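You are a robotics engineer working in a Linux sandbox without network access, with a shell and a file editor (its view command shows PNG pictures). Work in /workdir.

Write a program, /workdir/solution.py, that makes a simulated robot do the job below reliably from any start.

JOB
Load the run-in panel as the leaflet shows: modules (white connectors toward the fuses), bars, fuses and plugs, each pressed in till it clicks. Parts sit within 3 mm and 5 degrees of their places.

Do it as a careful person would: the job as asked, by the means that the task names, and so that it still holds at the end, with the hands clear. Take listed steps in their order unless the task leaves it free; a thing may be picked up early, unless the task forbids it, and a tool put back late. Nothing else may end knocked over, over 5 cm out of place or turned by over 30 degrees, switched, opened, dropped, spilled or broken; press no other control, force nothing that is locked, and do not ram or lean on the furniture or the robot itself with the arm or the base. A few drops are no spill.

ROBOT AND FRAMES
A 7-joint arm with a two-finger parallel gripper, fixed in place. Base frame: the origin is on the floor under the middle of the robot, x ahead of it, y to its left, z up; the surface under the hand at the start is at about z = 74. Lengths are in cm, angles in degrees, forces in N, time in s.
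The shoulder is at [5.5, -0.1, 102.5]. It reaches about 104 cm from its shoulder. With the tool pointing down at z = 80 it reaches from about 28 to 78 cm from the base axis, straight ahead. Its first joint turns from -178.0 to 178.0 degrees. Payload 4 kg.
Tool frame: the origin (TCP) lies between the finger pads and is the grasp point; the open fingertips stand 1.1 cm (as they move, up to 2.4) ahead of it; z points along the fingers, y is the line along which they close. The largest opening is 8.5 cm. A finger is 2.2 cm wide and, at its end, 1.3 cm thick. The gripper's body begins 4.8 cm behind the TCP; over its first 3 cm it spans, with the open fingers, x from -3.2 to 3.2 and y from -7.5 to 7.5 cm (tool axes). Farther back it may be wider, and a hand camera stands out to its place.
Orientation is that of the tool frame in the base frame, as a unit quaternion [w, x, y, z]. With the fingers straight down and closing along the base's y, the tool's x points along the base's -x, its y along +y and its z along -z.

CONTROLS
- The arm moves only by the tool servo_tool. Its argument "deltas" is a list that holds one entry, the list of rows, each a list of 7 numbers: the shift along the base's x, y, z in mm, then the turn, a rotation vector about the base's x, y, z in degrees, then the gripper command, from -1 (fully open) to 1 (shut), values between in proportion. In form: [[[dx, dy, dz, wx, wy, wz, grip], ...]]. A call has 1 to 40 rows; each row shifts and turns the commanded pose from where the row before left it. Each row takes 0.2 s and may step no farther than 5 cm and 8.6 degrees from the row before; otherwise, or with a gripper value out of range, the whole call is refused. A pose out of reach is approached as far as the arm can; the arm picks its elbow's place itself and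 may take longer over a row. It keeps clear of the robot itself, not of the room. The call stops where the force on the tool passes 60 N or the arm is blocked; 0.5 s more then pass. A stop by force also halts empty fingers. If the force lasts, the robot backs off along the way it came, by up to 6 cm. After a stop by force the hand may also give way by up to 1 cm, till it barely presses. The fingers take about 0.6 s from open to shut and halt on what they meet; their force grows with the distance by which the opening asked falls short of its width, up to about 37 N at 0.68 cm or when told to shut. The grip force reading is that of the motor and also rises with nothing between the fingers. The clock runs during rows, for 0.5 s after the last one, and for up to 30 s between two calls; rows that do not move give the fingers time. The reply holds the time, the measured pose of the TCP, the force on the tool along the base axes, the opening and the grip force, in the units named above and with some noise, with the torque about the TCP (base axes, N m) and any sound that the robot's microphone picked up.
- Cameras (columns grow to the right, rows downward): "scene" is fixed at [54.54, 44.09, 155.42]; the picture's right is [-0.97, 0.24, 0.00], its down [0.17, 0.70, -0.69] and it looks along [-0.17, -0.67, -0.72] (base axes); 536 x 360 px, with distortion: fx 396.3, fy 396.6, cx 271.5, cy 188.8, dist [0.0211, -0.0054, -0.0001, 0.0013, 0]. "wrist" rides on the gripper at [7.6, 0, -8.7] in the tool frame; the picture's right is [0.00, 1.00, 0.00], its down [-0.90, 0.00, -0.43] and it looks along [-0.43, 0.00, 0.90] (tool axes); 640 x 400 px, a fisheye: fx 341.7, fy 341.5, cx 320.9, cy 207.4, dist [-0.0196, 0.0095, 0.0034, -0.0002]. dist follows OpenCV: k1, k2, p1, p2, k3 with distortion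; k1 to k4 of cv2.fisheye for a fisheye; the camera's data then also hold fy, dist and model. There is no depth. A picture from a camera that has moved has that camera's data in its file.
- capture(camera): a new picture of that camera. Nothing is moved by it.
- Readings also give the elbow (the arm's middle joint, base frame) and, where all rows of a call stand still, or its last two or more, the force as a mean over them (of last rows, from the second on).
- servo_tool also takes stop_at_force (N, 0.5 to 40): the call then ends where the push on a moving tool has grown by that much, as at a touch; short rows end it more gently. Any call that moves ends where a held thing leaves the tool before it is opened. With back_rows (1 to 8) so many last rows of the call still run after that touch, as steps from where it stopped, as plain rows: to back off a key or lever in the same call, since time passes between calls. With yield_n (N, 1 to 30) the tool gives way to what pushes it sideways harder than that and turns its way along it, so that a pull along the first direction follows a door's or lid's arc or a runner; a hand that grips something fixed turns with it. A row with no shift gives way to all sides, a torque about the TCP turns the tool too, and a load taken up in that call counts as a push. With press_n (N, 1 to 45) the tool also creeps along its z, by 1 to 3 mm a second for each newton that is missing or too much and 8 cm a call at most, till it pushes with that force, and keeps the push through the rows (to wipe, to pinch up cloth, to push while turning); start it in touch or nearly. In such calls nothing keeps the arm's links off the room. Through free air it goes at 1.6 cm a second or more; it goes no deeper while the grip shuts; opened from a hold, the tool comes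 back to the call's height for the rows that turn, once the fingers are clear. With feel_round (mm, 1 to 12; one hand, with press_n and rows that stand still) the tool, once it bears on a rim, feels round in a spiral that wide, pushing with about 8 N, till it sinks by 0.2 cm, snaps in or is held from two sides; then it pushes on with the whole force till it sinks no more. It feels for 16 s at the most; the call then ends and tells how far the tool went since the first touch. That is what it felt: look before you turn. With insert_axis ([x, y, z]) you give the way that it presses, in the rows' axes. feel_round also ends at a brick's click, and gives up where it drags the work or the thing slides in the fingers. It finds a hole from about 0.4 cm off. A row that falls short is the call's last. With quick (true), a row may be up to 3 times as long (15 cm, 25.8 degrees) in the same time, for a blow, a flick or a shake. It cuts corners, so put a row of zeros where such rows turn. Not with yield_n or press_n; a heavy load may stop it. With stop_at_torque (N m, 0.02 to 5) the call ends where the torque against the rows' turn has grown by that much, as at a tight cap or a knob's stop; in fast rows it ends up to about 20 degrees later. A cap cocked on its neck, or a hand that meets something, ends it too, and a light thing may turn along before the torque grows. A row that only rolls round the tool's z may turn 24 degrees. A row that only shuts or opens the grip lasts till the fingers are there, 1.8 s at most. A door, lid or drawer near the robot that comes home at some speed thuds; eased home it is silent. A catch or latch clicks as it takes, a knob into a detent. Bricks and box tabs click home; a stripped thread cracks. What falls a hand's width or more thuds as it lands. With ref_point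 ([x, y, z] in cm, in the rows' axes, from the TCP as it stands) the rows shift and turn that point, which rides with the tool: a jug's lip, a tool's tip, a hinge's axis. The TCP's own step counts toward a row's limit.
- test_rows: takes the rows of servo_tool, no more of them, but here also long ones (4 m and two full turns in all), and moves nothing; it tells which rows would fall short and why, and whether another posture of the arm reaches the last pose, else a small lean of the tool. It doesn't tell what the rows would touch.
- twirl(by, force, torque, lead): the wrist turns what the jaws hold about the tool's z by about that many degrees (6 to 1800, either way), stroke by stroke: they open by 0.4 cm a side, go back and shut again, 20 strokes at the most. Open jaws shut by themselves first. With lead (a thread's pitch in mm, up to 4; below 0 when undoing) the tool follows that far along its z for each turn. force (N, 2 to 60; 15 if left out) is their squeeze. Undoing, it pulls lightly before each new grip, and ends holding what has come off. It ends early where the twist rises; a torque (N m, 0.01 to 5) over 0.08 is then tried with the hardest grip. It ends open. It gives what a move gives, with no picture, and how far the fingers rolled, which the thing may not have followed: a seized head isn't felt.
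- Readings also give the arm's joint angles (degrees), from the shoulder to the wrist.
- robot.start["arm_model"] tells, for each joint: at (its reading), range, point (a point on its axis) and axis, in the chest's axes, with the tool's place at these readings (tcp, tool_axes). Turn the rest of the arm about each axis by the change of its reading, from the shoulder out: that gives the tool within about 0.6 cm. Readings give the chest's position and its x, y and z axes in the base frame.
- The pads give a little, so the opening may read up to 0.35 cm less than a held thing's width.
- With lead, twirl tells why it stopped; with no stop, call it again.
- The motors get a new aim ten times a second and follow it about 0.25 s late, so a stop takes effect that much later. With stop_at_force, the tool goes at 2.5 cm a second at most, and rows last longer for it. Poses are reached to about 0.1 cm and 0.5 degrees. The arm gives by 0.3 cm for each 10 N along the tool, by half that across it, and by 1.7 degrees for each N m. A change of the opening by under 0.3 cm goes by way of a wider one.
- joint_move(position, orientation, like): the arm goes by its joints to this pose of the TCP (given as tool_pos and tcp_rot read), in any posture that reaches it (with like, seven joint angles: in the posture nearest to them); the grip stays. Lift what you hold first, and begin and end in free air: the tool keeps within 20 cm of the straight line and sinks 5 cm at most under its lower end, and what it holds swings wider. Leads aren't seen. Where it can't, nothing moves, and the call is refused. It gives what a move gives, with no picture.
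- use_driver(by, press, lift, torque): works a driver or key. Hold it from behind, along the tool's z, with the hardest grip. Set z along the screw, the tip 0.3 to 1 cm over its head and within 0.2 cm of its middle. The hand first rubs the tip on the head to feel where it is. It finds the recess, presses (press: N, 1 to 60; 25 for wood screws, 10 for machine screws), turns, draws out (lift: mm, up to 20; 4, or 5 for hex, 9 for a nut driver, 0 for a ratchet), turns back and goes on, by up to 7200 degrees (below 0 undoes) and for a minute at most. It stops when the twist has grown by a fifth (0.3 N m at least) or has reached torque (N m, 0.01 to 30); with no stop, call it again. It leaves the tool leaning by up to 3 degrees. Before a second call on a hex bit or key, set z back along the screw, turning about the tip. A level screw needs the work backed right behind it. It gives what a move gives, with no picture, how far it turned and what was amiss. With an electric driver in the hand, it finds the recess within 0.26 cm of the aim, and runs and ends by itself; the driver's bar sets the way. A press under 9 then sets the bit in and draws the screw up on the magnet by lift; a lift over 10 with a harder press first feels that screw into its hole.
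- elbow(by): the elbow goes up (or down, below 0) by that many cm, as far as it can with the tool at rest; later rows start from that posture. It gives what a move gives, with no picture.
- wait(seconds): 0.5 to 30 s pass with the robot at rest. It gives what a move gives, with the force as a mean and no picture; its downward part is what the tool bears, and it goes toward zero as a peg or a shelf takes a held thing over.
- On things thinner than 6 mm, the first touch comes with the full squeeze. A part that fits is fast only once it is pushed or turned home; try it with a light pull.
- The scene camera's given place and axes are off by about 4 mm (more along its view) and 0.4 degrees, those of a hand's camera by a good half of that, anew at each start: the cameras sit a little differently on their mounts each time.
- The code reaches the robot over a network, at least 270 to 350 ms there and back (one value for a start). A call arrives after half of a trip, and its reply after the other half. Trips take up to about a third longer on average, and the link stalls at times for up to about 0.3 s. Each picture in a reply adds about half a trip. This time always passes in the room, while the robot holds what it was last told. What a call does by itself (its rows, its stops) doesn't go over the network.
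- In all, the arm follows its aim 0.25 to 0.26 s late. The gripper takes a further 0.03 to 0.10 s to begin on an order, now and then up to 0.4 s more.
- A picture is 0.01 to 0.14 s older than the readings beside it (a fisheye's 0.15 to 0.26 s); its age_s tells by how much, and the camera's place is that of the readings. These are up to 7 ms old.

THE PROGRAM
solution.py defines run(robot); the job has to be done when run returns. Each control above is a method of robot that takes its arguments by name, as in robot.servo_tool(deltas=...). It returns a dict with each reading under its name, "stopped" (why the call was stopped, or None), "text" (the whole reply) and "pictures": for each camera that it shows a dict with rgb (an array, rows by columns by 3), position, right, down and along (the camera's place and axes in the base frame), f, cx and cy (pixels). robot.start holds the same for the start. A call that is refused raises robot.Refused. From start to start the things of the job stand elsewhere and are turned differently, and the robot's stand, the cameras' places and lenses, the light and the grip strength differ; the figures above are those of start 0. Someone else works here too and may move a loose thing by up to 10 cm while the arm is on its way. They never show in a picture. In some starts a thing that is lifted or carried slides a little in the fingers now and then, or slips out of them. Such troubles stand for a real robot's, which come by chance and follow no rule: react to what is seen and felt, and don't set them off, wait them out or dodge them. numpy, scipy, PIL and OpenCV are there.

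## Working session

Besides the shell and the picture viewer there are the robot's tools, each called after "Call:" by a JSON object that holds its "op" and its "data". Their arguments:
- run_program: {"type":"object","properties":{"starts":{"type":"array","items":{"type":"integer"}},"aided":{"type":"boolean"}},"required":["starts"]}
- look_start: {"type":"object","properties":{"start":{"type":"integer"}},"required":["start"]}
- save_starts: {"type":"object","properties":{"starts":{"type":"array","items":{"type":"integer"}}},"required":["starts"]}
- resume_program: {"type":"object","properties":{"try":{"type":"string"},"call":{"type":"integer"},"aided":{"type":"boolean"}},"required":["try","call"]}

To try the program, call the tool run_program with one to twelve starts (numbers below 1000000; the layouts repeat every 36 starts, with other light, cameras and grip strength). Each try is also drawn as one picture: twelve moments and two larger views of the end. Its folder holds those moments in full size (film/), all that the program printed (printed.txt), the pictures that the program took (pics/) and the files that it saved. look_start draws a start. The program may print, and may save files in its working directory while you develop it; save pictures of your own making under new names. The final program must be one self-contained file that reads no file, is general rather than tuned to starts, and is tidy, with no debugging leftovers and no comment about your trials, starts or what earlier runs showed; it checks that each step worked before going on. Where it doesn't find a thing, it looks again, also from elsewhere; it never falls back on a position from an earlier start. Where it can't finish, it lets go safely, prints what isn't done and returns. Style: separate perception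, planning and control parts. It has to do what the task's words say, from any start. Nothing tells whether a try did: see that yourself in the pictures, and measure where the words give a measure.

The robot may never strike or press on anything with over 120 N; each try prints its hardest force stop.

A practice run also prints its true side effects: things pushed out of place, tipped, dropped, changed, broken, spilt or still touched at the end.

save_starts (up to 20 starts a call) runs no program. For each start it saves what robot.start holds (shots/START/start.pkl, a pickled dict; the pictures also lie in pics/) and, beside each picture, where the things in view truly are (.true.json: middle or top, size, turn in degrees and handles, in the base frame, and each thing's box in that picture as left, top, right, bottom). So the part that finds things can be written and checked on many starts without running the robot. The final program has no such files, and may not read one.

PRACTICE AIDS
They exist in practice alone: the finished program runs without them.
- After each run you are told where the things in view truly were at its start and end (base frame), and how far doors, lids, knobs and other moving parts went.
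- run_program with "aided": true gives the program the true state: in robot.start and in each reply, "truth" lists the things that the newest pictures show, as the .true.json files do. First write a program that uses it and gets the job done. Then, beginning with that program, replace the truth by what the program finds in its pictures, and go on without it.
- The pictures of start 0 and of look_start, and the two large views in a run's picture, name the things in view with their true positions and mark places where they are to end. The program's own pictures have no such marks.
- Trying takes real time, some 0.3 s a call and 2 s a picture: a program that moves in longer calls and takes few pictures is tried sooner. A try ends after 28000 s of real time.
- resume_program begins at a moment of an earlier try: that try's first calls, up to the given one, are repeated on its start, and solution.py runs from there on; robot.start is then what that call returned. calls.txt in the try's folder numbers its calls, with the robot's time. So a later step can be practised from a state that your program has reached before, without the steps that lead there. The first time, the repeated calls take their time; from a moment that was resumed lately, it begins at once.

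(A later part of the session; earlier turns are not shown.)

```bash
cd /workdir && cat src/60_parts.py src/65_world.py
```

```text
# =============================================================================
# Perception: the loose parts
# =============================================================================

class Part:
    """A part as last seen in its `views`.  `pose` is None while it is lost, `seat` is set once it is home."""

    def __init__(self, kind, colour):
        self.kind, self.colour, self.shape = kind, colour, kind.shape(colour)
        self.name = kind.name if kind is BAR else f"{colour} {kind.name}"
        self.pose, self.seat, self.views = None, None, []

    def centre(self):
        return carry(self.pose, self.shape.centre)


def behind(shape, pose):
    """A function that tells which points a thing hides from a view."""
    def hidden(view, points):
        rays = unit(points - view.eye) @ pose[:3, :3]
        return cast(shape.boxes, carry(inverse(pose), view.eye), rays)[0] < length(points - view.eye)

    return hidden


class Likeness:
    """Scores poses of a part near a point by how well its painted faces cover that paint in some views."""

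    def __init__(self, part, views, middle):
        points, normals, paints = part.shape.patches(min(0.7, 0.2 * part.shape.radius))
        self.points = np.float32(np.c_[points, np.ones(len(points))].T)
        self.normals, self.colourless = np.float32(unit(normals).T), part.colour in COLOURLESS
        own = paints == part.colour
        self.weights = np.float32(length(normals) * np.where(own, 1, -0.5) / length(normals[own]).sum() * 4)
        self.middle, self.layers, reach, cell = middle, [], part.shape.radius + 3, 0.1
        steps = np.arange(-reach, reach, cell)
        for view in views:
            axes = upended(unit(view.eye - middle))
            places = middle + lattice(steps, steps, [0])[:, [1, 0, 2]] @ axes
            pixels = view.project(places)
            layer = np.float32(view.evidence(part.colour, pixels) * view.shows(pixels)).reshape(len(steps), -1)
            # A pinhole camera that takes a point's offset from the middle to a place in the layer.
            distance = length(view.eye - middle)
            camera = np.array([[distance, 0, -reach], [0, distance, -reach], [0, 0, -cell]]) @ axes
            self.layers.append((layer, np.c_[camera, distance * np.array([reach, reach, cell])], axes[2]))

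    def __call__(self, poses):
        poses, score = np.float32(shifted(poses, -self.middle)), 0
        # Only the upper faces of a colourless part outshine the bench.
        weights = self.weights * (poses[:, 2, :3] @ self.normals > 0.6) if self.colourless else self.weights
        for layer, camera, toward in self.layers:
            column, row, depth = np.swapaxes(np.float32(camera) @ poses, 0, 1) @ self.points
            facing = np.maximum(np.float32(toward) @ poses[:, :3, :3] @ self.normals, 0)
            score = score + dot(facing * weights, cv2.remap(layer, column / depth, row / depth, cv2.INTER_LINEAR))
        return score / len(self.layers)


def turned(poses, rotations, pivot):
    """Poses turned in the base frame about a point of the thing."""
    point = poses[..., :3, :3] @ pivot + poses[..., :3, 3]
    rotation = rotations @ poses[..., :3, :3]
    return pose_of(rotation, point - rotation @ pivot)


def climb(score, poses, shape, sizes):
    """Moves each pose uphill on a score, in steps of these sizes."""
    moves = np.vstack([np.zeros(6), np.eye(6), -np.eye(6)])
    for size in sizes:
        rotations = turn(moves[:, 3:] * np.degrees(size / shape.radius))
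        trials = shifted(turned(poses[:, None], rotations, shape.centre), size * moves[:, :3])
        scores = score(trials.reshape(-1, 4, 4)).reshape(len(poses), -1)
        poses = trials[np.arange(len(poses)), scores.argmax(1)]
    return poses, scores.max(1)


def guesses(part, seed, score, terrain):
    """A few poses near a seed, in different attitudes, that have a high score; the best first."""
    shape, found = part.shape, []
    yaws = np.array([0, 180]) if part.kind is BAR else np.arange(0, 360, 20)
    for up in part.kind.rests:
        rotations = seed[:3, :3] @ turn(Z * yaws[:, None]) @ upended(up)
        poses = pose_of(rotations, seed[:3, 3] - rotations @ shape.boxes[0].mean(0))
        poses = shifted(poses, -Z * np.minimum(terrain.room(poses, shape.outline, 0).max(), 3))
        poses, scores = climb(score, poses, shape, (0.6, 0.4, 0.3))
        for _ in range(4 if part.kind is MODULE and not found else 2):
            best = np.argmax(scores)
            found.append(poses[best])
            scores[np.abs((yaws - yaws[best] + 180) % 360 - 180) < 50] = -9
    poses, scores = climb(score, np.array(found), shape, (0.5, 0.5, 0.5, 0.4, 0.4, 0.3, 0.3, 0.2, 0.2, 0.1))
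    return poses[np.argsort(-scores)], -np.sort(-scores)


def at_rest(part, pose, terrain):
    """The nearest pose in which the part lies on level ground in one of its attitudes, or None."""
    rests = np.vstack([part.kind.rests @ twin[:3, :3] for twin in part.kind.twins(np.eye(4))])
    rest = rests[np.argmax(rests @ pose[2, :3])]
    level = turned(pose, upended(pose[:3, :3] @ rest), part.shape.centre)
    cloud = carry(level, part.shape.surface(0.2))
    heights = cloud[:, 2] - terrain.under(cloud)
    lowest = cloud[:, 2] < cloud[:, 2].min() + 0.06
    if abs(heights.min()) > 0.6 or np.mean(heights[lowest] < heights.min() + 0.1) < 0.8:
        return None
    return shifted(level, -Z * heights.min())


def refine(part, pose, views, terrain, reach=0.5):
    """A pose fitted to the part's edges, and the share of them that the views bear out."""
    shape, hidden = part.shape, terrain.hides
    spreads = [0.5] * 3 + [8] * 3
    if part.kind is BAR:
        # Its narrow faces tell little of its roll, but it can only lie flat on one of them.
        roll = np.degrees(np.arctan2(pose[2, 1], pose[2, 2]))
        pose, spreads[3] = turned(pose, turn(pose[:3, 0] * (90 * round(roll / 90) - roll)), shape.centre), 0.5
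    pose = fit(shape, pose, views, spreads, reach, hidden)
    share = support(shape, pose, views, hidden)
    level = at_rest(part, pose, terrain)
    if level is not None:
        level = fit(shape, level, views, (0.5, 0.5, 0.01, 0.2, 0.2, 8), np.clip(2 * gap_between(level, pose)[0], 0.15, 0.5),
                    hidden, np.eye(3))
        level_share = support(shape, level, views, hidden)
        # A part can't be tilted where it has nothing to lean on.
        flat = np.ptp(terrain.under(carry(pose, shape.surface(0.5)), 0.3)) < 0.1
        if level_share + (0.12 if flat else 0.03) > share:
            return level, max(share, level_share)
    return pose, share


def identify(part, seed, views, terrain):
    """The best pose of a part near a seed, and how well the views bear it out."""
    likeness = Likeness(part, views, seed[:3, 3])

    def score(poses):
        usual = np.abs(poses[:, 2, 0]) if part.kind is FUSE else poses[:, 2, 2]
        return (likeness(poses) + 0.08 * np.clip(usual, 0, 0.8)
                - 0.1 * np.minimum(np.abs(terrain.room(poses, part.shape.outline, 0)), 2))

    def merit(fitted):
        return fitted[1] + 0.3 * score(fitted[0][None])[0]

    poses, scores = guesses(part, seed, score, terrain)
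    fits = [refine(part, pose, views, terrain) for pose in poses[scores > max(0.12, 0.7 * scores[0])][:4]]
    if not fits:
        return None, 0
    # The body alone looks the same from either end and either way up.
    best, middle = max(fits, key=merit)[0], part.shape.boxes[0].mean(0)
    for axis in {MODULE: (X, Y, Z), BAR: ()}.get(part.kind, (X, Y)):
        flipped = turned(best, turn(180 * best[:3, :3] @ axis), middle)
        if part.kind is not MODULE or flipped[2, 2] > best[2, 2] - 0.5:
            fits.append(refine(part, flipped, views, terrain, 0.25))
    return max(fits, key=merit)


def in_hand(part, pose, view):
    """The pose of a held part that may have slid between the pads, and how well the view bears it out."""
    shape, axes = part.shape, view.tool[:3, :3]
    slides = lattice(spread(-1.2, 1.2, 0.2), spread(-0.4, 1.2, 0.2), spread(-36, 36, 6))
    pads = carry(inverse(pose) @ view.tool, Z * (fingertip(view.gap) - 0.4))
    poses = shifted(turned(pose, turn(slides[:, 2:] * axes[:, 1]), pads), slides[:, :2] @ axes[:, ::2].T)
    likeliest = poses[np.argmax(Likeness(part, [view], carry(pose, shape.centre))(poses))]
    fits = [fit(shape, start, [view], (0.2, 0.05, 0.05, 0.1, 3, 0.1), 0.3, axes=axes) for start in (pose, likeliest)]
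    shares = [support(shape, fitted, [view]) for fitted in fits]
    best = int(shares[1] > shares[0] + 0.05)
    return fits[best], shares[best]


def seeds(part, plan, views, hidden, taken):
    """Rough poses where the views show a part's colour, outside the cells that are taken; the best first."""
    values = np.where(taken, -1, plan.mean(views, part.colour, hidden))
    if part.kind is BAR:
        def pattern(points):
            along, across = np.abs(points[:, :2]).T
            return ((along > 2.3) & (along < 11.7)) * (1.0 * (across < 0.6) - 1.0 * ((across > 0.85) & (across < 1.45)))\
                - 1.5 * ((along < 1.9) & (across < 0.5))

        return plan.matches(values, pattern, 12.5, np.arange(0, 180, 3), 0.12)
    blurred = cv2.GaussianBlur(np.nan_to_num(values, nan=-1), (0, 0), 0.35 * part.shape.radius / plan.cell)
    return (pose_of(None, plan.points[cell]) for cell in plan.peaks(blurred, 1.2 * part.shape.radius, -0.85))


class World:
    """Where things are, as far as the pictures have shown."""

    SURE, LIKELY = 0.55, 0.36

    def __init__(self, panel, seats, racks, leaflet, shoulder):
        self.panel, self.bench = panel, shifted(panel, -Z * BOARD_HEIGHT)
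        self.seats, self.leaflet, self.racks = seats, leaflet, racks
        self.ground = bare_terrain(panel, shoulder).plus([(LEAFLET, leaflet)] + racks)
        self.parts = [Part(kind, colour) for kind, colours in STEPS for colour in colours]

    def loose(self, kind, colour):
        return [part for part in self.parts if (part.kind, part.colour) == (kind, colour) and not part.seat]

    def empty_seats(self, kind, colour):
        filled = [part.seat for part in self.parts]
        return [seat for seat in self.seats if (seat.kind, seat.colour) == (kind, colour) and seat not in filled]

    def placed(self, without=()):
        return [(part.shape, part.pose) for part in self.parts if part.pose is not None and part not in without]

    def terrain(self, without=()):
        return self.ground.plus(self.placed(without))

    def _taken(self, points, colour):
        """Which points lie on something known to have this colour, or where no part can be."""
        foot = carry(inverse(self.leaflet @ pose_of(turn(-X * LEAFLET_LEAN))), points)
        taken = (np.abs(foot[..., 0]) < LEAFLET.high[0] + 0.5) & (foot[..., 1] > -0.3)
        labels = [seat.label for seat in self.seats if seat.colour == colour]
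        labels = PANEL.boxes[np.array(PANEL.paints) == "label"] if colour in COLOURLESS else np.vstack(labels)
        taken |= covers(labels, carry(inverse(self.panel), points), 0.3)
        for part in self.parts:
            if part.pose is not None and (part.colour == colour or colour in COLOURLESS):
                cloud = carry(part.pose, part.shape.surface(0.5))
                near = np.linalg.norm((points - part.centre())[..., :2], axis=-1) < part.shape.radius + 1
                taken[near] |= cKDTree(cloud[:, :2]).query(points[near][:, :2])[0] < 0.5
        return taken

    def _is_known(self, part, pose):
        """Whether a part at this pose would take up the room of another one."""
        cloud = carry(pose, part.shape.surface(0.5))
        return any(np.mean(shape.depth(carry(inverse(other), cloud)) > -0.05) > 0.15
                   for shape, other in self.placed([part]))

    def search(self, views, centre=None, reach=0):
        """Looks for all lost parts in the views, on the whole bench or within reach of a point."""
        xs, ys = BENCH_X, (BENCH_Y[0], 40)
        if centre is not None:
            x, y, _ = carry(inverse(self.bench), centre)
            xs, ys = (x - reach, x + reach), (y - reach, y + reach)
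        for colour in ("metal", "green", "blue", "red", "yellow", "pink", "orange", "purple", "white"):
            lost = [part for part in self.parts if part.colour == colour and part.pose is None]
            if lost:
                self._search_colour(lost, views, Plan(self.bench, xs, ys, 0.25))

    def _search_colour(self, lost, views, plan):
        model = lost[0]
        plan.points[..., 2] = self.ground.under(plan.points) + model.kind.lying
        terrain, doubtful = self.terrain(), []
        found = seeds(model, plan, views, behind(LEAFLET, self.leaflet), self._taken(plan.points, model.colour))
        for seed in itertools.islice(found, len(lost) + 6):
            if not lost:
                return
            tried = any(share > 0.45 and length(carry(pose, model.shape.centre) - seed[:3, 3]) < 2.5 for share, pose in doubtful)
            if not tried and not self._taken(seed[None, :3, 3], model.colour)[0]:
                pose, share = identify(model, seed, sharpest(views, seed[:3, 3], 3), terrain)
                # Much else is white, so a white part is taken to be where it fits best of all.
                if share > self.SURE and model.colour != "white" and not self._is_known(lost[-1], pose):
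                    self._found(lost.pop(), pose, views)
                elif share > self.LIKELY:
                    doubtful.append((share, pose))
        for _, pose in sorted(doubtful, key=lambda fitted: -fitted[0]):
            if lost and not self._is_known(lost[-1], pose):
                self._found(lost.pop(), pose, views)

    @staticmethod
    def _found(part, pose, views):
        part.pose = pose
        part.views = sharpest(views, part.centre(), 2)

    def confirm(self, part, view):
        """Makes a part's pose exact with a new, close view; tells whether it still lies as the older views show it."""
        terrain, views = self.terrain([part]), [view] + part.views
        seed = pose_of(part.pose[:3, :3] if part.kind is not BAR else turn(Z * heading(part.pose[:3, 0])), part.centre())
        fits = [refine(part, part.pose, views, terrain), identify(part, seed, views, terrain)]
        pose = fits[int(fits[1][1] > fits[0][1] + 0.02)][0]
        fresh = fit(part.shape, pose, [view], (0.5, 0.5, 0.003, 0.05, 0.05, 8), 0.25, terrain.hides, np.eye(3))
        distance, angle = gap_between(pose, fresh)
        if support(part.shape, fresh, [view], terrain.hides) < self.LIKELY or distance > 0.2 or angle > 4:
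            return False
        self._found(part, fresh, views)
        return True

    def sits(self, part, seat, views):
        """Whether the views show the part at this pose."""
        hidden = self.terrain([part]).hides
        pose = fit(part.shape, seat, views, (0.3, 0.3, 0.05, 1, 1, 4), 0.3, hidden)
        distance, angle = gap_between(pose, seat)
        return support(part.shape, pose, views, hidden) > 0.3 and distance < 0.25 and angle < 5
```

```bash
cd /workdir && cat src/70_reach.py src/75_grasps.py
```

```text
# =============================================================================
# Planning: what the arm can reach, and where there is room
# =============================================================================

FAR = 500
NO_LOAD = np.zeros((0, 3))


class Kinematics:
    """The arm as a shoulder, an elbow and a wrist, whose elbow may swivel about the line between them."""

    SWIVELS = np.arange(-75.0, 76, 15)
    AMPLE = 20.0

    def __init__(self, start):
        model = start["arm_model"]
        points = np.array(model["point"] + [model["tcp"]]) + start["chest position"]
        self.shoulder = np.array([*points[0, :2], points[1, 2]])
        self.upper, self.fore, self.hand = np.linalg.norm(np.diff(points[1::2], axis=0), axis=1)
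        self.limits = np.array(model["range"])

    def forward(self, joints):
        """The tool's poses at rows of joint angles."""
        angles = joints * [1, 1, -1, 1, -1, 1, -1] + [0, 0, 0, 0, 0, 0, 180]
        upper = Rotation.from_euler("ZY", angles[:, :2], degrees=True).as_matrix()
        fore = upper @ Rotation.from_euler("ZY", angles[:, 2:4], degrees=True).as_matrix()
        tool = fore @ Rotation.from_euler("ZYZ", angles[:, 4:], degrees=True).as_matrix()
        return pose_of(tool, self.shoulder + self.upper * upper[..., 2] + self.fore * fore[..., 2]
                       + self.hand * tool[..., 2])

    def postures(self, poses):
        """Joint angles for each pose, swivel and side of the wrist, and the degrees that each has to spare."""
        wrist = (poses[:, :3, 3] - self.hand * poses[:, :3, 2] - self.shoulder)[:, None]
        cosine = ((wrist ** 2).sum(-1) - self.upper ** 2 - self.fore ** 2) / (2 * self.upper * self.fore)
        bend = np.arccos(np.clip(cosine, -1, 1))
        line = unit(wrist)
        above = unit(Z - line * line[..., 2:])
        swivel = np.radians(self.SWIVELS)[:, None]
        outward = np.cos(swivel) * above + np.sin(swivel) * np.cross(line, above)
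        rise = np.arctan2(self.fore * np.sin(bend), self.upper + self.fore * np.cos(bend))[..., None]
        upper = np.cos(rise) * line + np.sin(rise) * outward
        fore, hinge = unit(wrist - self.upper * upper), np.cross(outward, line)
        side = np.where(np.cross(Z, upper + 1e-9)[..., None, :] @ hinge[..., None] < 0, -1, 1)[..., 0, 0]
        q1, q2 = np.arctan2(side * upper[..., 1], side * upper[..., 0]), side * np.arccos(upper[..., 2])
        level = np.stack([-np.sin(q1), np.cos(q1), 0 * q1], -1)
        q3 = -np.arctan2((np.cross(level, hinge) * upper).sum(-1), (level * hinge).sum(-1))
        rest = np.stack([np.cross(hinge, fore), hinge, fore], -2) @ (poses[:, None, :3, :3] * [-1, -1, 1])
        joints = np.degrees(np.concatenate([
            np.stack([q1, q2, q3, bend + 0 * q1, -np.arctan2(flip * rest[..., 1, 2], flip * rest[..., 0, 2]),
                      flip * np.arccos(np.clip(rest[..., 2, 2], -1, 1)),
                      -np.arctan2(flip * rest[..., 2, 1], -flip * rest[..., 2, 0])], -1) for flip in (1, -1)], 1))
        slack = np.minimum(joints - self.limits[:, 0], self.limits[:, 1] - joints).min(-1)
        # An elbow or a wrist that is nearly straight can't follow a straight line.
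        return joints, np.minimum(slack, np.minimum(joints[..., 3] - 14, np.abs(joints[..., 5]) - 10))

    def nearest(self, pose, like):
        """The pose with those of its joint angles that are nearest to the given ones; None out of reach."""
        joints, slack = (each[0] for each in self.postures(pose[None]))
        best = np.argmin(np.abs(joints - like).sum(1) + 1e4 * (slack < 0))
        return (pose, joints[best]) if slack[best] >= 0 else None

    def solve(self, *path):
        """Per row of poses: joint angles for the first of the path from which the arm can follow it, and their strain.

        The strain is 0 for an easy posture, 1 close to a limit and infinite out of reach.
        """
        joints, slack = self.postures(path[0])
        for poses in path[1:]:
            later, spare = self.postures(poses)
            slack = np.where(np.abs(later - joints).max(-1) < 60, np.minimum(slack, spare), -1)
        strain = ((1 - np.minimum(slack / self.AMPLE, 1)) ** 2 + 0.3 * (np.tile(self.SWIVELS, 2) / 75) ** 2
                  + 0.3 * (joints[..., 4] / 180) ** 2)
        strain[slack < 2] = np.inf
        best = np.arange(len(joints)), strain.argmin(1)
        return joints[best], strain[best]


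class Terrain:
    """The height of whatever stands at each spot of the bench and around it."""

    CELL = 0.1
    CORNER, CELLS = np.array([-80.0, -70.0]), (1700, 1400)

    def __init__(self, bench, heights=None):
        self.bench = bench
        self.heights = np.full(self.CELLS, bench[2, 3], np.float32) if heights is None else heights.copy()
        self.widened = {0: (self.heights, 1)}

    def _cells(self, points):
        axes = self.bench[:2, :2].T / self.CELL
        origin = axes @ self.bench[:2, 3] + self.CORNER / self.CELL
        return tuple(np.clip(a * points[..., 0] + b * points[..., 1] - start, 0, count - 1).astype(np.int32)
                     for (a, b), start, count in zip(axes, origin, self.CELLS))

    def plus(self, things):
        """A terrain with these things, as (shape, pose), on it too."""
        terrain = Terrain(self.bench, self.heights)
        for shape, pose in things:
            points = carry(pose, shape.surface(0.07))
            np.maximum.at(terrain.heights, self._cells(points), points[:, 2].astype(np.float32))
        return terrain

    def walled(self, walls):
        """A terrain with these blocks, as (x0, x1, y0, y1, height) in the bench's frame, on it too."""
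        terrain = Terrain(self.bench, self.heights)
        for *spans, height in walls:
            x0, x1, y0, y1 = np.clip((np.array(spans) - self.CORNER.repeat(2)) / self.CELL, 0, 1e4).astype(int)
            part = terrain.heights[x0:x1, y0:y1]
            np.maximum(part, self.bench[2, 3] + height, out=part)
        return terrain

    def under(self, points, margin=0.0):
        """The greatest height within a margin of each point."""
        if margin not in self.widened:
            coarse = 1 if margin < 0.75 else 4
            blocks = cv2.dilate(self.heights, np.ones((coarse, coarse), np.uint8), anchor=(0, 0))[::coarse, ::coarse]
            width = 2 * round(margin / self.CELL / coarse - 0.01) + 1
            disc = cv2.getStructuringElement(cv2.MORPH_ELLIPSE, (width, width))
            self.widened[margin] = cv2.dilate(np.ascontiguousarray(blocks), disc), coarse
        heights, coarse = self.widened[margin]
        rows, columns = self._cells(points)
        return heights.take(rows // coarse * heights.shape[1] + columns // coarse)

    def hides(self, view, points):
        """Whether something stands between each point and a view's camera."""
        way = points[:, None] + unit(view.eye - points)[:, None] * np.geomspace(0.4, 12, 14)[:, None]
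        return (way[..., 2] < self.under(way) - 0.1).any(1)

    def room(self, poses, cloud, margin):
        """Per pose: the least height of a cloud's points over everything within a margin of them."""
        batches = np.array_split(poses, 1 + len(poses) * len(cloud) // 500_000)
        placed = (carry(batch, cloud) for batch in batches)
        return np.concatenate([(points[..., 2] - self.under(points, margin)).min(-1) for points in placed])


def bare_terrain(panel, shoulder):
    """The bench with the panel on it, the wall behind it and the robot's own column."""
    bench = shifted(panel, -Z * BOARD_HEIGHT)
    x, y, _ = carry(inverse(bench), shoulder)
    return Terrain(bench).plus([(PANEL, panel)]).walled([(-FAR, FAR, BENCH_Y[1], FAR, FAR),
                                                         (x - 5.5, x + 5.5, y - 5.5, y + 5.5, 35)])


def wary_terrain(terrain):
    """A terrain that leaves room for parts not yet seen, and for the leaflet wherever it stands."""
    return terrain.walled([(-FAR, FAR, -FAR, FAR, 6)]
                          + [(-28, 34, y, FAR, min(27, 1.6 * (y - 14))) for y in range(16, 34, 2)])


def hand_cloud(gap, step):
    return Shape(finger_boxes(gap) + PALM_BOXES + WRIST_BOXES, 9).surface(step)


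class Router:
    """Finds places to look from, and ways for the hand through free air."""

    def __init__(self, kinematics, camera):
        self.kinematics, self.camera = kinematics, camera
        self.hand = np.vstack([hand_cloud(FULL_GAP, 2.5), Shape(finger_boxes(2), 9).surface(2.5)])

    def viewpoints(self, terrain, joints, target, distance, along=-Z, right=None):
        """Tool poses, with joint angles, whose camera looks at the target; the best first.

        The camera should look `along` a direction and have the picture's `right` near the one asked for.
        """
        leans = np.vstack([np.zeros(3)] + [lean * turn(Z * np.arange(0, 360, 30)[:, None])[:, 0] for lean in (12, 25, 40, 55)])
        axes = (turn(leans)[:, None] @ DOWN @ turn(Z * np.arange(0, 360, 20)[:, None])).reshape(-1, 3, 3)
        poses = pose_of(axes, target - distance * axes[:, :, 2]) @ inverse(self.camera)
        postures, strain = self.kinematics.solve(poses)
        cost = 3 * strain + angle_between(axes[:, :, 2], along) / 20 + np.abs(postures - joints).max(1) / 120
        if right is not None:
            cost += angle_between(axes[:, :, 0], right) / 50
        order = np.argsort(cost)[:min(250, np.isfinite(cost).sum())]
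        order = order[terrain.room(poses[order], self.hand, 3.0) > 1.5] if len(order) else order
        return [(poses[i], postures[i]) for i in order]

    def is_clear(self, terrain, start, end, cloud):
        """Whether the hand and what it holds stay clear between two stops, on the joints' arc and on the straight line."""
        count = 4 + int(np.abs(end[1] - start[1]).max() / 2)
        arc = self.kinematics.forward(np.linspace(start[1], end[1], count))
        arc = shifted(arc, np.linspace(start[0][:3, 3] - arc[0, :3, 3], np.zeros(3), count))
        line = pose_of(arc[:, :3, :3], np.linspace(arc[0, :3, 3], arc[-1, :3, 3], count))
        room = np.minimum(terrain.room(arc, cloud, 2.5), terrain.room(line, cloud, 2.5))
        rise = np.minimum(np.arange(count), np.arange(count)[::-1]) * 0.15
        return (room > np.minimum(2.0, min(room[0], room[-1]) - 0.3 + rise)).all()

    def routes(self, terrain, start, goal, load):
        """Ways from a start to a goal as lists of stops, each a pose and its joint angles; the lowest first."""
        cloud = np.vstack([self.hand, load])
        hub = pose_of(DOWN @ turn(Z * (90 - heading(self.kinematics.shoulder - terrain.bench[:3, 3]))),
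                      terrain.bench[:3, 3] + Z * 30)
        lifts = [(0, 0), (2.5, 0), (0, 2.5), (2.5, 2.5), (5, 0), (0, 5), (5, 5), (10, 10), (16, 16), (24, 24)]
        for via, (first, last) in itertools.chain(itertools.product([[]], lifts), itertools.product([[hub]], lifts[::3])):
            stops = [(shifted(start[0], Z * first), start[1])] * (first > 0) + [(pose, start[1]) for pose in via]
            stops += [(shifted(goal[0], Z * last), goal[1])] * (last > 0)
            route = [self.kinematics.nearest(*stop) for stop in stops] + [goal]
            if None not in route and all(self.is_clear(terrain, *leg, cloud) for leg in zip([start] + route, route)):
                yield route


# =============================================================================
# Planning: how to take a part and where to bring it
# =============================================================================

HOVER = 5.0
# How much wider than the part the fingers open on each side, with room to spare and without.
ROOMY, SNUG = 0.65, 0.28
STEEPEST = 62


class Grasps:
    """The ways to hold a kind of part by one pair of its faces, as poses of the tool in the part's frame."""

    def __init__(self, shape, axis, box, penalty):
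        low, high = np.reshape(box, (3, 2)).T
        self.width, middle, size = (high - low)[axis], (low + high) / 2, np.delete(high - low, axis)
        face = np.insert(lattice(*((np.arange(12) - 5.5) / 12 * side for side in size)), axis, 0, 1)
        jaw, step = np.eye(3)[axis], np.clip(size.min() / 6, 0.1, 0.2)
        poses, costs, groups = [], [], []
        for group, angle in enumerate(np.arange(0, 360, 7.5)):
            along = turn(jaw * angle) @ np.roll(jaw, 1)
            axes = np.array([np.cross(jaw, along), jaw, along])
            side, _, depth = axes @ face.T
            half = side.max() + 0.8
            tips = lattice(spread(-half, half, max(step, half / 10)), [0],
                           spread(depth.min() + 0.1, min(depth.max() + 1.0, depth.min() + 3.2), step))
            touching = (np.abs(side - tips[:, :1]) < PAD_HALF_WIDTH) & (depth < tips[:, 2:])
            area = touching.mean(1) * size.prod()
            keep = area > min(0.25, 0.15 * size.prod())
            contact = touching[keep] @ face / touching[keep].sum(1)[:, None]
            poses.append(pose_of(axes.T, middle + (tips[keep] - Z * fingertip(self.width)) @ axes))
            costs.append(penalty + 3 * (1 - np.sqrt(area[keep] / min(size.prod(), 2.2 * size.min())).clip(0, 1))
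                         + 0.4 * length(contact) + 0.15 * np.abs(tips[keep, 0]))
            groups.append(np.full(keep.sum(), group))
        pads = self.pads(0.2) * [1, 1.01, 1]
        clear = np.concatenate([shape.depth(carry(batch, pads)).max(1) < 0 for batch in poses])
        self.poses, self.costs, self.groups = (np.concatenate(each)[clear] for each in (poses, costs, groups))

    def pads(self, spare):
        """The rims of both pads, over the way that they go from so much wider than the part until they hold it."""
        tip = fingertip(self.width)
        across = spread(self.width / 2 + 0.02, self.width / 2 + spare + 1.3, 0.6)
        across = np.r_[across, -across]
        return np.vstack([lattice(spread(-PAD_HALF_WIDTH, PAD_HALF_WIDTH, 0.3), across, [tip]),
                          lattice((-PAD_HALF_WIDTH, PAD_HALF_WIDTH), across, tip - np.array([0.4, 0.9, 1.5, 2.4]))])


class Goal(NamedTuple):
    """A pose to bring a part to, the seat if it is one, and what it costs to go on from there."""

    pose: np.ndarray
    seat: Seat = None
    cost: float = 0.0


@dataclass
class Move:
    """A part's way from where it lies to a seat, or to a spot on the bench where it can be taken anew."""

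    cost: float
    part: Part
    grasp: np.ndarray
    width: float
    spare: float
    goal: np.ndarray
    seat: Seat


class Drag(NamedTuple):
    """Where the shut fingertips are to press on a part, and the shift by which they then slide it."""

    tool: np.ndarray
    shift: np.ndarray


def above(tool, height=HOVER):
    """The tool drawn back the most upright way along which the fingers pass the faces that they are to hold."""
    return shifted(tool, height * unit(Z - tool[..., :3, 1] * tool[..., 2:3, 1]))


class Planner:
    """Chooses grasps that leave room for the hand, and that the arm can reach, at both ends of a move."""

    GOOD = 4.5

    def __init__(self, world, kinematics):
        self.world, self.kinematics = world, kinematics
        self.grasps, self.hand = {}, None
        self.palm, self.wrist = Shape(PALM_BOXES, 9).surface(1.2), Shape(WRIST_BOXES, 9).surface(2.4)
        self.tips = Shape(finger_boxes(0)[:2], 9).surface(0.3)
        self.failed = []

    def _grasps(self, part):
        if part.kind not in self.grasps:
            self.grasps = {part.kind: [Grasps(part.shape, *hold) for hold in part.kind.holds]}
        return self.grasps[part.kind]

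    @staticmethod
    def _pad_costs(grasps, chosen, pose, terrain, clearance):
        """What the chosen grasps cost with the part at a pose, by the tool's lean and the room for the pads."""
        tools = pose @ grasps.poses[chosen]
        lean = angle_between(tools[:, :3, 2], -Z)
        costs, spares = np.full(len(tools), np.inf), np.full(len(tools), SNUG)
        left = np.nonzero((lean < STEEPEST) & (np.abs(tools[:, 2, 1]) < 0.72))[0]
        for spare, margin, cost in ((SNUG, 0.1, 0.7), (SNUG, 0.3, 0.35), (ROOMY, 0.3, 0)):
            if len(left):
                left = left[terrain.room(tools[left], grasps.pads(spare), margin) > clearance]
                costs[left], spares[left] = cost + 0.5 * (lean[left] / 45) ** 2, spare
        return costs, spares

    def hand_costs(self, tools, gap, terrain):
        """What it costs to have the hand at these poses and above them; infinite where it can't be."""
        costs = 1.5 * self.kinematics.solve(above(tools), tools)[1]
        links = Shape(finger_boxes(gap)[2:], 9).surface(0.7)
        for cloud, margin, least in ((links, 0.3, 0.1), (self.palm, 0.8, 0.4), (self.wrist, 1.6, 0.6)):
            left = np.nonzero(np.isfinite(costs))[0]
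            if len(left):
                room = terrain.room(tools[left], cloud, margin)
                costs[left] += np.where(room > least, 0.5 * ramp(room, least + 1, least), np.inf)
        for tool in self.failed:
            near = (length(tools[:, :3, 3] - tool[:3, 3]) < 2) & (np.einsum("nij,ij->n", tools[:, :3, :3], tool[:3, :3]) > 2.9)
            costs += 1.5 * near
        return costs

    def _best_move(self, part, start, goals, terrain):
        """The cheapest move of a part from a pose to any of the goals, or None."""
        best = None
        for grasps in self._grasps(part):
            # A thin part is taken with the pads right down on the ground.
            costs, spares = self._pad_costs(grasps, slice(None), start, terrain, 0.02 if part.kind is FUSE else 0.12)
            takes = np.nonzero(np.isfinite(costs))[0]
            for goal, seat, onward in goals if len(takes) else []:
                total = onward + (grasps.costs + costs)[takes] + self._pad_costs(grasps, takes, goal, terrain, 0.14)[0]
                order = np.argsort(total)[:np.isfinite(total).sum()]
                order = order[np.unique(grasps.groups[takes[order]], return_index=True)[1]]
                if not len(order):
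                    continue
                chosen, total = np.tile(takes[order], 2), np.tile(total[order], 2)
                poses = grasps.poses[chosen] @ pose_of(turn(Z * np.repeat([[0], [180]], len(order), 0)))
                for pose in (start, goal):
                    total += self.hand_costs(pose @ poses, grasps.width + 2 * SNUG, terrain)
                if self.hand is not None and start is part.pose:
                    total += 0.08 * (3 - np.einsum("nij,ij->n", (start @ poses)[:, :3, :3], self.hand[:3, :3]))
                i = total.argmin()
                if total[i] < (best.cost if best else np.inf):
                    best = Move(total[i], part, poses[i], grasps.width, spares[chosen[i]], goal, seat)
        return best

    def _free_spots(self, terrain, near):
        """Places on the bench with room around them, the handiest first and each well away from the others."""
        bench = self.world.bench
        plan = Plan(bench, (BENCH_X[0] + 8, BENCH_X[1] - 8), (BENCH_Y[0] + 5, 26), 1.0)
        free = sum(terrain.under(plan.points, margin) < bench[2, 3] + 0.05 for margin in (3.5, 4.5, 5.5, 7))
        reach = length((plan.points - self.kinematics.shoulder)[..., :2])
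        scores = np.where(free > 0, 30 + free - ((reach - 48) / 12) ** 2 - length(plan.points - near) / 15, 0)
        return [plan.points[cell] for cell in itertools.islice(plan.peaks(scores, 8, 0.1), 4)]

    def _lying(self, part, up, spot, terrain):
        """Poses in which the part would lie on a spot with a direction of its frame up."""
        rotations = turn(Z * np.arange(0, 360, 30)[:, None]) @ upended(up)
        poses = pose_of(rotations, spot - rotations @ part.shape.centre)
        poses = shifted(poses, Z * (spot[2] - carry(poses[0], part.shape.outline)[:, 2].min()))
        on_bench = carry(inverse(self.world.bench) @ poses, part.shape.outline)[..., 1].min(1) > BENCH_Y[0] + 2
        return poses[on_bench & (terrain.room(poses, part.shape.outline, 1.2) > -0.05)]

    def aside(self, part, seats=()):
        """A move to a free spot from which the part gets to a seat, or else lies nearer to upright; or None."""
        terrain, kind = self.world.terrain([part]), part.kind
        spots = self._free_spots(terrain, part.centre())
        for rest, up in enumerate(kind.rests[:kind.stable]):
            for spot in spots:
                poses = self._lying(part, up, spot, terrain)
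                move = self._best_move(part, part.pose, [Goal(twin) for pose in poses for twin in kind.twins(pose)], terrain)
                if move is None:
                    continue
                onward = [self._best_move(part, pose, seats, terrain) for pose in poses] if seats else []
                goals = [Goal(twin, None, then.cost) for pose, then in zip(poses, onward) for twin in kind.twins(pose)
                         if then and then.cost < self.GOOD - 0.3]
                best = self._best_move(part, part.pose, goals, terrain)
                if best or not seats or part.pose[2, :3] @ kind.rests[0] < up @ kind.rests[0] - 0.6:
                    return best or move
        return None

    def has_room(self, move, goal):
        """Whether the hand can bring the part to a goal as it now holds it."""
        tool, terrain = (goal @ move.grasp)[None], self.world.terrain([move.part])
        pads = Shape(finger_boxes(move.width + 0.04)[:2], 9).surface(0.3)
        return terrain.room(tool, pads, 0)[0] > -0.05 and np.isfinite(self.hand_costs(tool, move.width, terrain)[0])

    def put_away(self, move):
        """Poses on free spots in which the hand can set down the part that it holds."""
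        terrain, kind = self.world.terrain([move.part]), move.part.kind
        for up, spot in itertools.product(kind.rests[:kind.stable], self._free_spots(terrain, move.goal[:3, 3])):
            poses = np.array([twin for pose in self._lying(move.part, up, spot, terrain) for twin in kind.twins(pose)])
            if len(poses):
                tools = shifted(poses @ move.grasp, Z * 0.5)
                lean = angle_between(tools[:, :3, 2], -Z)
                costs = self.hand_costs(tools, move.width, terrain) + np.where(lean < STEEPEST + 10, lean / 30, np.inf)
                if np.isfinite(costs).any():
                    yield poses[np.argmin(costs)]

    def pressing(self, part, point, slack):
        """Upright poses with the shut fingertips on a point of a part, give or take some slack, and their costs."""
        terrain, offsets = self.world.terrain([part]), lattice(*2 * [np.linspace(-slack, slack, 5)], [0])
        axes = part.pose[:3, :3] @ upended(part.pose[2, :3]).T @ turn(Z * np.arange(0, 360, 30)[:, None]) @ DOWN
        tools = pose_of(axes[:, None], point + Z * fingertip(0) + offsets @ np.swapaxes(axes, 1, 2)).reshape(-1, 4, 4)
        costs = self.hand_costs(tools, 0, terrain) + np.tile(length(offsets), len(axes))
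        return tools, np.where(terrain.room(tools, self.tips, 0.1) > 0.05, costs, np.inf)

    def drag(self, part):
        """A way to slide a part out of a tight spot without lifting it, or None."""
        terrain, cloud = self.world.terrain([part]), carry(part.pose, part.shape.surface(0.2))
        summit = cloud[cloud[:, 2] > cloud[:, 2].max() - 0.15]
        tools, costs = self.pressing(part, np.r_[summit[:, :2].mean(0), summit[:, 2].max()], 0.7)
        shifts = turn(Z * np.arange(0, 360, 15)[:, None]) @ X * 4.5
        ways = pose_of(None, shifts[:, None] * np.linspace(0, 1, 16)[:, None])

        def climb(points):
            """Per shift: the most that the ground under the points rises on the way."""
            ground = terrain.under(carry(ways.reshape(-1, 4, 4), points * [1, 1, 0])).max(1).reshape(len(shifts), -1)
            return (ground - np.minimum.accumulate(ground, 1)).max(1)

        ends = carry(ways[:, -1], cloud)
        crowding = sum(np.mean(terrain.under(ends, margin) > terrain.under(ends).min(1)[:, None] + 0.1, 1)
                       for margin in (0, 1, 2, 3, 4.5))
        crowding += 9 * (carry(inverse(self.world.bench), ends)[..., 1].min(1) < BENCH_Y[0] + 3)
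        crowding += 30 * np.maximum(climb(cloud) - 0.05, 0)
        order = np.argsort(costs)[:min(40, np.isfinite(costs).sum())]
        totals = np.array([costs[i] + crowding + 30 * np.maximum(climb(carry(tools[i], self.tips)) - 0.05, 0)
                           + self.hand_costs(shifted(tools[[i] * len(shifts)], shifts), 0, terrain) for i in order])
        if not len(order) or totals.min() > 9:
            return None
        tool, shift = np.unravel_index(totals.argmin(), totals.shape)
        return Drag(tools[order[tool]], shifts[shift])

    def next_move(self, parts, seats, hand=None):
        """The move that best serves to get one of the parts to one of the seats, with the hand at a pose; or None."""
        self.hand = hand
        goals = [Goal(twin, seat) for seat in seats for twin in seat.kind.twins(seat.pose)]
        moves = [self._best_move(part, part.pose, goals, self.world.terrain([part])) for part in parts]
        direct = min(filter(None, moves), key=lambda move: move.cost, default=None)
        if direct and direct.cost < self.GOOD:
            return direct
        return next(filter(None, (self.aside(part, goals) for part in parts)), direct)
```

```bash
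cd /workdir && cat src/80_arm.py src/85_scout.py src/90_job.py
```

```text
# =============================================================================
# Control: the arm
# =============================================================================

class Arm:
    """Sends moves to the robot and keeps its latest readings, and the pose that it was last told to take."""

    STIFFNESS = 2.6  # N per mm

    def __init__(self, robot):
        self.robot, self.grip, self.sounds = robot, -1.0, []
        self._note(robot.start)
        self.aim = self.pose

    def _note(self, reply):
        w, x, y, z = reply["tcp_rot"]
        self.pose = pose_of(Rotation.from_quat([x, y, z, w]).as_matrix(), reply["tool_pos"])
        self.joints, self.force = np.array(reply["joint angles"]), np.array(reply["contact_force"])
        self.gap, self.stopped = reply["finger_gap"], reply["stopped"]
        self.sounds += re.findall(r"snap|click|pop", " ".join(re.findall(r"heard:.*", reply["text"])))

    def _servo(self, shift=(0, 0, 0), rotvec=(0, 0, 0), count=1, **options):
        """Shifts and turns the aim in so many equal rows; tells whether nothing stopped it."""
        start, shift, rotvec = self.aim, np.array(shift, float), np.array(rotvec, float)
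        row = [*(10 * shift / count).tolist(), *(rotvec / count).tolist(), self.grip]
        for done in range(0, count, 40):
            self._note(self.robot.servo_tool(deltas=[[row] * min(40, count - done)], **options))
            if self.stopped:
                break
        share = np.clip((self.pose - start)[:3, 3] @ shift / (shift @ shift + 1e-9), 0, 1) if self.stopped else 1
        self.aim = pose_of(turn(share * rotvec) @ start[:3, :3], start[:3, 3] + share * shift)
        if "press_n" in options or gap_between(self.aim, self.pose)[0] > 0.5:
            self.aim = self.pose
        return not self.stopped

    def jump(self, pose, joints):
        """Goes to a pose by the joints; tells whether it got there."""
        x, y, z, w = Rotation.from_matrix(pose[:3, :3]).as_quat().tolist()
        try:
            self._note(self.robot.joint_move(position=pose[:3, 3].tolist(), orientation=[w, x, y, z], like=joints.tolist()))
        except self.robot.Refused:
            self.stopped = None
            return False
        self.aim = self.pose if self.stopped else pose
        return not self.stopped

    def shift(self, shift, rotvec=(0, 0, 0), step=2.5, **options):
        """Moves in a straight line, by `step` cm a row; tells whether nothing stopped it."""
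        count = int(max(np.linalg.norm(shift) / step, np.linalg.norm(rotvec) / 5)) + 1
        return self._servo(shift, rotvec, count, **options)

    def glide(self, pose, **options):
        return self.shift((pose - self.aim)[:3, 3], rotvec_of(pose[:3, :3] @ self.aim[:3, :3].T), **options)

    def settle(self, pose):
        """Glides to a pose through what should be free air; tells whether it got there."""
        for _ in range(2):
            if not self.glide(pose, step=0.5, stop_at_force=6):
                break
            distance, angle = gap_between(pose, self.pose)
            if distance < 0.13 and angle < 0.6:
                return True
            self.aim = self.pose
        return False

    def ease_off(self):
        """Rises until the tool hardly presses any more."""
        for _ in range(4):
            if self.force[2] < 2:
                break
            self._servo(Z * (self.force[2] - 0.7) / self.STIFFNESS / 10)

    def feel_round(self, force, width):
        """Presses down and feels round for a hole, within so many mm."""
        self._servo(count=3, press_n=force, feel_round=width, insert_axis=[0, 0, -1])

    def wipe(self, shift, force):
        """Slides along while it keeps pressing down."""
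        self.shift(shift, step=0.15, press_n=force, insert_axis=[0, 0, -1])

    def open_to(self, gap):
        grip = float(np.clip(1 - gap / 4.26, -1, 1))
        if grip != self.grip:
            self.grip = grip
            self._servo()

    def is_empty(self):
        """Whether the fingers, told to shut, have nothing between them."""
        return self.gap < 0.1

    def photo(self, camera, mount=None):
        picture = self.robot.capture(camera=camera)["pictures"][camera]
        return View(picture, self.pose, self.gap, mount) if camera == "wrist" else View(picture)


# =============================================================================
# Control: looking around
# =============================================================================

class Trouble(Exception):
    """A step didn't work."""


class Scout:
    """Moves the hand through free air and gathers what its camera shows."""

    def __init__(self, robot):
        self.arm, self.kinematics = Arm(robot), Kinematics(robot.start)
        pictures = robot.start["pictures"]
        self.first = [View(pictures["wrist"], self.arm.pose), View(pictures["scene"])]
        self.router = Router(self.kinematics, inverse(self.arm.pose) @ self.first[0].given)
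        self.mount = np.eye(4)
        self.terrain = Terrain(pose_of(None, Z * BENCH_HEIGHT)).walled([(-FAR, FAR, -FAR, FAR, 22)])

    def _go(self, pose, joints):
        """Goes to a stop, in shorter legs where the robot refuses a long one; tells whether it got there."""
        for longest in (FAR, 50, 20):
            change = np.abs(joints - self.arm.joints).max()
            legs = np.linspace(self.arm.joints, joints, 2 + int(change / longest))[1:]
            if all(self.arm.jump(*leg) for leg in zip([*self.kinematics.forward(legs)[:-1], pose], legs)):
                return True
            if self.arm.stopped:
                break
        return False

    def travel(self, goal, joints, load=NO_LOAD):
        """Brings the hand to a pose, with about these joint angles; tells whether it got there."""
        for tried in range(2):
            routes = self.router.routes(self.terrain, (self.arm.pose, self.arm.joints), (goal, joints), load)
            route = next(itertools.islice(routes, 2 * tried, None), None)
            if route and all(self._go(*stop) for stop in route):
                return True
            if not route or self.arm.stopped:
                break
        return False

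    def photo(self):
        return self.arm.photo("wrist", self.mount)

    def look(self, target, distance, along=-Z, right=None):
        """A list with a view of the target, or an empty one where the hand can't get there."""
        for pose, posture in self.router.viewpoints(self.terrain, self.arm.joints, target, distance, along, right)[:16:4]:
            if self.travel(pose, posture):
                return [self.photo()]
        return []

    def find_panel(self):
        """The panel's rough pose, from the first pictures or else from a look around."""
        plan = Plan(pose_of(None, Z * (BENCH_HEIGHT + BOARD_HEIGHT)), (-30, 100), (-100, 100), 0.8)
        views = self.first
        for bearing in (0, -45, 45, -90, 90, None):
            panel = find_panel(views, plan, np.arange(0, 360, 5))
            if panel is not None:
                return panel
            if bearing is not None:
                views = views + self.look(turn(Z * bearing) @ (45 * X) + Z * BENCH_HEIGHT, 48)
        raise Trouble("the panel wasn't found")

    def measure_panel(self, panel):
        """The panel's exact pose and the views that gave it; calibrates the hand's camera on the way."""
        views = []
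        for side in (Y, X, -Y, -X):
            along, right = panel[:3, :3] @ unit(0.45 * side - Z), panel[:3, :3] @ np.cross(side, Z)
            views += self.look(carry(panel, PANEL.centre) - 3 * panel[:3, :3] @ side, 25, along, right)
        panel = find_panel(views, Plan(panel, (-28, 28), (-28, 28), 0.25), np.r_[-8:9, 176:185:4])
        if panel is None or len(views) < 3:
            raise Trouble("the panel wasn't seen well enough")
        panel, self.mount = calibrate(panel, views)
        return panel, views

    def survey(self, panel, spots):
        """Views of these spots of the bench."""
        return [view for x, y in spots for view in self.look(carry(panel, [x, y, -BOARD_HEIGHT]), 33)]

    def look_twice(self, target, distance):
        """Views of the target from two sides."""
        outward = unit((target - self.kinematics.shoulder) * [1, 1, 0])
        return [view for side in (-1, 1)
                for view in self.look(target, distance, unit(0.4 * side * np.cross(Z, outward) + 0.15 * outward - Z))]




# =============================================================================
# Control: handling one part
# =============================================================================

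class Handler:
    """Takes a part, brings it to its goal and lets go of it, checking each step."""

    def __init__(self, scout, world, planner):
        self.scout, self.arm, self.world, self.planner = scout, scout.arm, world, planner
        self.held = None

    def reaches(self, tool):
        """Brings the hand, and what it holds, to a place above this pose; tells whether it got there."""
        self.scout.terrain = self.world.terrain()
        load = carry(inverse(self.held.grasp), self.held.part.shape.outline) if self.held else NO_LOAD
        joints, strain = self.scout.kinematics.solve(above(tool)[None], tool[None])
        return np.isfinite(strain[0]) and self.scout.travel(above(tool), joints[0], load)

    def hover(self, tool):
        arrived = self.reaches(tool)
        if self.held:
            self.check_hold(self.held)
        if not arrived:
            self.planner.failed.append(tool)
            raise Trouble("the hand couldn't get there")

    def take(self, move):
        """Goes down from above the part, grips it and lifts it."""
        arm, part = self.arm, move.part
        tool = part.pose @ move.grasp
        arm.open_to(move.width + 2 * move.spare)
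        if arm.settle(above(tool, 1.5 + min(part.shape.radius, 1.5))):
            arm.glide(above(tool, 0.5), step=0.5, stop_at_force=5)
        if not arm.stopped:
            # A thin part needs all of its height, so the pads feel for the ground beside it.
            arm.glide(above(tool, -0.12 if part.kind is FUSE else 0), step=0.08, stop_at_force=2.5)
        if gap_between(tool, arm.pose)[0] > 0.3:
            self.planner.failed.append(tool)
            raise Trouble("the fingers met something on their way down")
        arm.ease_off()
        arm.open_to(0)
        if not self.holds(move):
            self.planner.failed.append(tool)
            raise Trouble("the fingers didn't close on it as they should")
        # The pads have drawn it to their middle and squared it up.
        slip = (arm.pose[:3, 3] - tool[:3, 3]) @ tool[:3, :3] * [1, 0, 1]
        move.grasp = move.grasp @ pose_of(None, slip)
        part.pose, part.views = None, []
        self.held = move
        arm.glide(above(arm.pose), step=1.0)
        self.check_hold(move)

    def holds(self, move):
        return -0.5 < self.arm.gap - move.width < 0.2

    def check_hold(self, move):
        if not self.holds(move):
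            raise Trouble("it slipped out of the fingers")

    def line_up(self, move):
        """Lowers the part to just above its goal, and finds out on the way how the fingers hold it by now."""
        part, arm = move.part, self.arm
        clearance = part.kind.entry if move.seat else 0
        free = arm.settle(shifted(move.goal @ move.grasp, Z * (clearance + 1.2)))
        self.check_hold(move)
        pose, share = in_hand(part, arm.pose @ inverse(move.grasp), self.scout.photo())
        if share < 0.25 or not free:
            raise Trouble("it isn't held as it should be")
        move.grasp = inverse(pose) @ arm.pose
        if move.seat and not self.planner.has_room(move, move.goal):
            raise Trouble("it has slid too far in the fingers")
        arm.settle(shifted(move.goal @ move.grasp, Z * (clearance + 0.4)))

    def latched(self):
        """Whether the last thing heard from a latch is that it took."""
        return [sound for sound in self.arm.sounds if sound != "thud"][-1:] in (["snap"], ["click"])

    def insert(self, move):
        """Presses the part that the fingers hold into its seat."""
        arm = self.arm

        def height():
            return (arm.pose @ inverse(move.grasp))[2, 3] - move.goal[2, 3]

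        arm.sounds.clear()
        for attempt in range(3):
            if attempt:
                arm.shift(Z * (move.part.kind.entry + 1.0 - height()))
                self.line_up(move)
            arm.shift(-Z * (height() + 0.35), step=0.1, stop_at_force=6)
            if not self.latched() and height() < 0.6 * move.part.kind.entry:
                arm.shift(-Z * 1.0, step=0.1, stop_at_force=18)
            if not self.latched() and height() > 0.2 and attempt:
                arm.feel_round(15, 4)
            self.check_hold(move)
            if self.latched() or height() < 0.2:
                return
        raise Trouble("it doesn't go in")

    def set_down(self, move):
        self.arm.glide(shifted(move.goal @ move.grasp, -Z * 0.3), step=0.1, stop_at_force=2.5)

    def let_go(self, move):
        """Opens the fingers a little and draws them clear."""
        arm = self.arm
        arm.ease_off()
        move.part.pose, self.held = arm.pose @ inverse(move.grasp), None
        arm.open_to(move.width + 2 * (SNUG if move.seat else ROOMY))
        arm.shift(Z * 1.5, step=0.4)
        arm.shift(Z * (HOVER - 1.5))
        arm.open_to(FULL_GAP)

    def put_down(self, move):
        """Gets rid of a part that can't go on as it is held: on a free spot, or else on what is below it."""
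        arm = self.arm
        arm.shift(Z * 3)
        move.seat = None
        for goal in itertools.islice(self.planner.put_away(move), 4):
            if self.reaches(goal @ move.grasp) or arm.is_empty():
                break
        if not arm.is_empty():
            arm.shift(Z * (self.world.bench[2, 3] - arm.pose[2, 3]), step=0.25, stop_at_force=3)
        self.let_go(move)

    def back_off(self, move):
        """Frees the fingers from whatever they have met, and draws them clear."""
        self.held = None
        self.arm.open_to(max(self.arm.gap + 0.6, move.width + 2 * move.spare))
        self.arm.glide(above(self.arm.pose, 4), step=1.0)
        self.arm.open_to(FULL_GAP)

    def press(self, part):
        """Presses on a part in its seat with the shut fingertips; tells whether it clicked home."""
        arm = self.arm
        tools, costs = self.planner.pressing(part, carry(part.pose, part.kind.press), 0.5)
        if not np.isfinite(costs.min()):
            return False
        tool = tools[costs.argmin()]
        self.hover(tool)
        arm.open_to(0)
        arm.settle(above(tool, part.kind.entry + 0.5))
        arm.glide(above(tool, -1.0), step=0.12, stop_at_force=20)
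        arm.glide(above(tool))
        arm.open_to(FULL_GAP)
        return self.latched()

    def drag(self, drag):
        """Goes down from above a part with the fingers shut, and slides it along the bench."""
        arm = self.arm
        arm.open_to(0)
        if arm.settle(above(drag.tool, 0.8)):
            arm.glide(above(drag.tool, -0.6), step=0.08, stop_at_force=2)
            arm.wipe(drag.shift, 4)
        arm.shift(Z * HOVER, step=1.0)
        arm.open_to(FULL_GAP)
        self.planner.failed.append(drag.tool)


# =============================================================================
# Control: the job
# =============================================================================

class Job:
    """Surveys the bench and works through the leaflet's steps."""

    ATTEMPTS = 14

    def __init__(self, robot):
        self.scout = Scout(robot)
        self.arm, self.world, self.planner, self.handler = self.scout.arm, None, None, None

    def survey(self):
        scout = self.scout
        panel = scout.find_panel()
        scout.terrain = wary_terrain(bare_terrain(panel, scout.kinematics.shoulder))
        panel, views = scout.measure_panel(panel)
        views += scout.survey(panel, SURVEY_SPOTS)
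        panel, scout.mount = calibrate(panel, views)
        bench = shifted(panel, -Z * BOARD_HEIGHT)
        self.world = World(panel, read_labels(panel, views[:4]), find_racks(bench, views),
                           find_leaflet(bench, views + scout.first[1:]), scout.kinematics.shoulder)
        self.world.search(views)
        self.planner = Planner(self.world, scout.kinematics)
        self.handler = Handler(scout, self.world, self.planner)

    def find(self, part, near=None):
        """Looks for a lost part: round where it last was, then all over the bench."""
        scout, world = self.scout, self.world
        part.pose, part.seat, part.views = None, None, []
        scout.terrain = world.terrain().walled([(-FAR, FAR, -FAR, FAR, 4.5)])
        if near is not None:
            near = np.r_[near[:2], world.bench[2, 3] + 1]
            world.search(scout.look_twice(near, 25), near, 16)
        for spots in (SURVEY_SPOTS, OTHER_SPOTS):
            if part.pose is None:
                world.search(scout.survey(world.panel, spots))

    def inspect(self, part, tool):
        """Brings the hand over a part and tells whether it lies as thought; if not, looks for it."""
        self.handler.hover(tool)
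        if self.world.confirm(part, self.scout.photo()):
            return True
        self.find(part, part.centre())
        return False

    def approach(self, parts, seats):
        """The move to make next, with the hand over its part; or None to try anew."""
        move = self.planner.next_move(parts, seats, self.arm.pose)
        if move is None:
            self.loosen(parts, seats)
        elif self.inspect(move.part, move.part.pose @ move.grasp):
            move = self.planner.next_move([move.part], seats, self.arm.pose)
            distance, angle = gap_between(above(move.part.pose @ move.grasp), self.arm.pose) if move else (FAR, 0)
            if distance < 3 and angle < 20:
                return move
        return None

    def loosen(self, parts, seats):
        """Slides one of the parts, none of which can be gripped as it lies, into the open."""
        part = next((part for part in parts if self.planner.drag(part)), None)
        if part is None:
            raise Trouble("there is no way to take it")
        if self.inspect(part, self.planner.drag(part).tool) and not self.planner.next_move([part], seats):
            drag = self.planner.drag(part)
            if drag:
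                self.handler.hover(drag.tool)
                self.handler.drag(drag)
                self.find(part, part.centre() + drag.shift / 2)

    def carry_out(self, move):
        handler, part = self.handler, move.part
        handler.take(move)
        handler.hover(move.goal @ move.grasp)
        handler.line_up(move)
        if move.seat:
            handler.insert(move)
        else:
            handler.set_down(move)
        handler.let_go(move)
        if move.seat:
            part.pose = move.goal
            if not (handler.latched() or handler.press(part)):
                raise Trouble("it didn't click")
            if not self.world.sits(part, move.goal, [self.scout.photo()]):
                raise Trouble("it doesn't sit in its place")
            part.seat = move.seat

    def recover(self, move):
        """After a step that failed: frees the hand, draws it clear and looks for the part again."""
        if self.handler.held and not self.arm.is_empty():
            self.handler.put_down(move)
        else:
            self.handler.back_off(move)
        self.find(move.part, carry(self.arm.pose, Z * 2))

    def load(self, kind, colour):
        """Gets one more part of this kind and colour into its seat."""
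        why = "it wasn't found"
        for _ in range(self.ATTEMPTS):
            loose = self.world.loose(kind, colour)
            if all(part.pose is None for part in loose):
                self.find(loose[0])
            parts, move = [part for part in loose if part.pose is not None], None
            if not parts:
                break
            try:
                move = self.approach(parts, self.world.empty_seats(kind, colour))
                if move:
                    self.carry_out(move)
                    if move.part.seat:
                        return
            except Trouble as trouble:
                why = str(trouble)
                print(f"{loose[0].name}: {why}; trying again")
                if move:
                    self.recover(move)
                else:
                    self.find(parts[0], parts[0].centre())
        raise Trouble(f"{loose[0].name}: {why}")

    def withdraw(self):
        self.arm.shift(Z * 8)


def run(robot):
    job = Job(robot)
    try:
        job.survey()
        for kind, colours in STEPS:
            for colour in colours:
                job.load(kind, colour)
    except Trouble as trouble:
        print(f"Stopped: {trouble}")
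    job.withdraw()
    missing = [part.name for part in job.world.parts if not part.seat] if job.world else ["everything"]
    print("Not done: " + ", ".join(missing) if missing else "The panel is loaded.")
```

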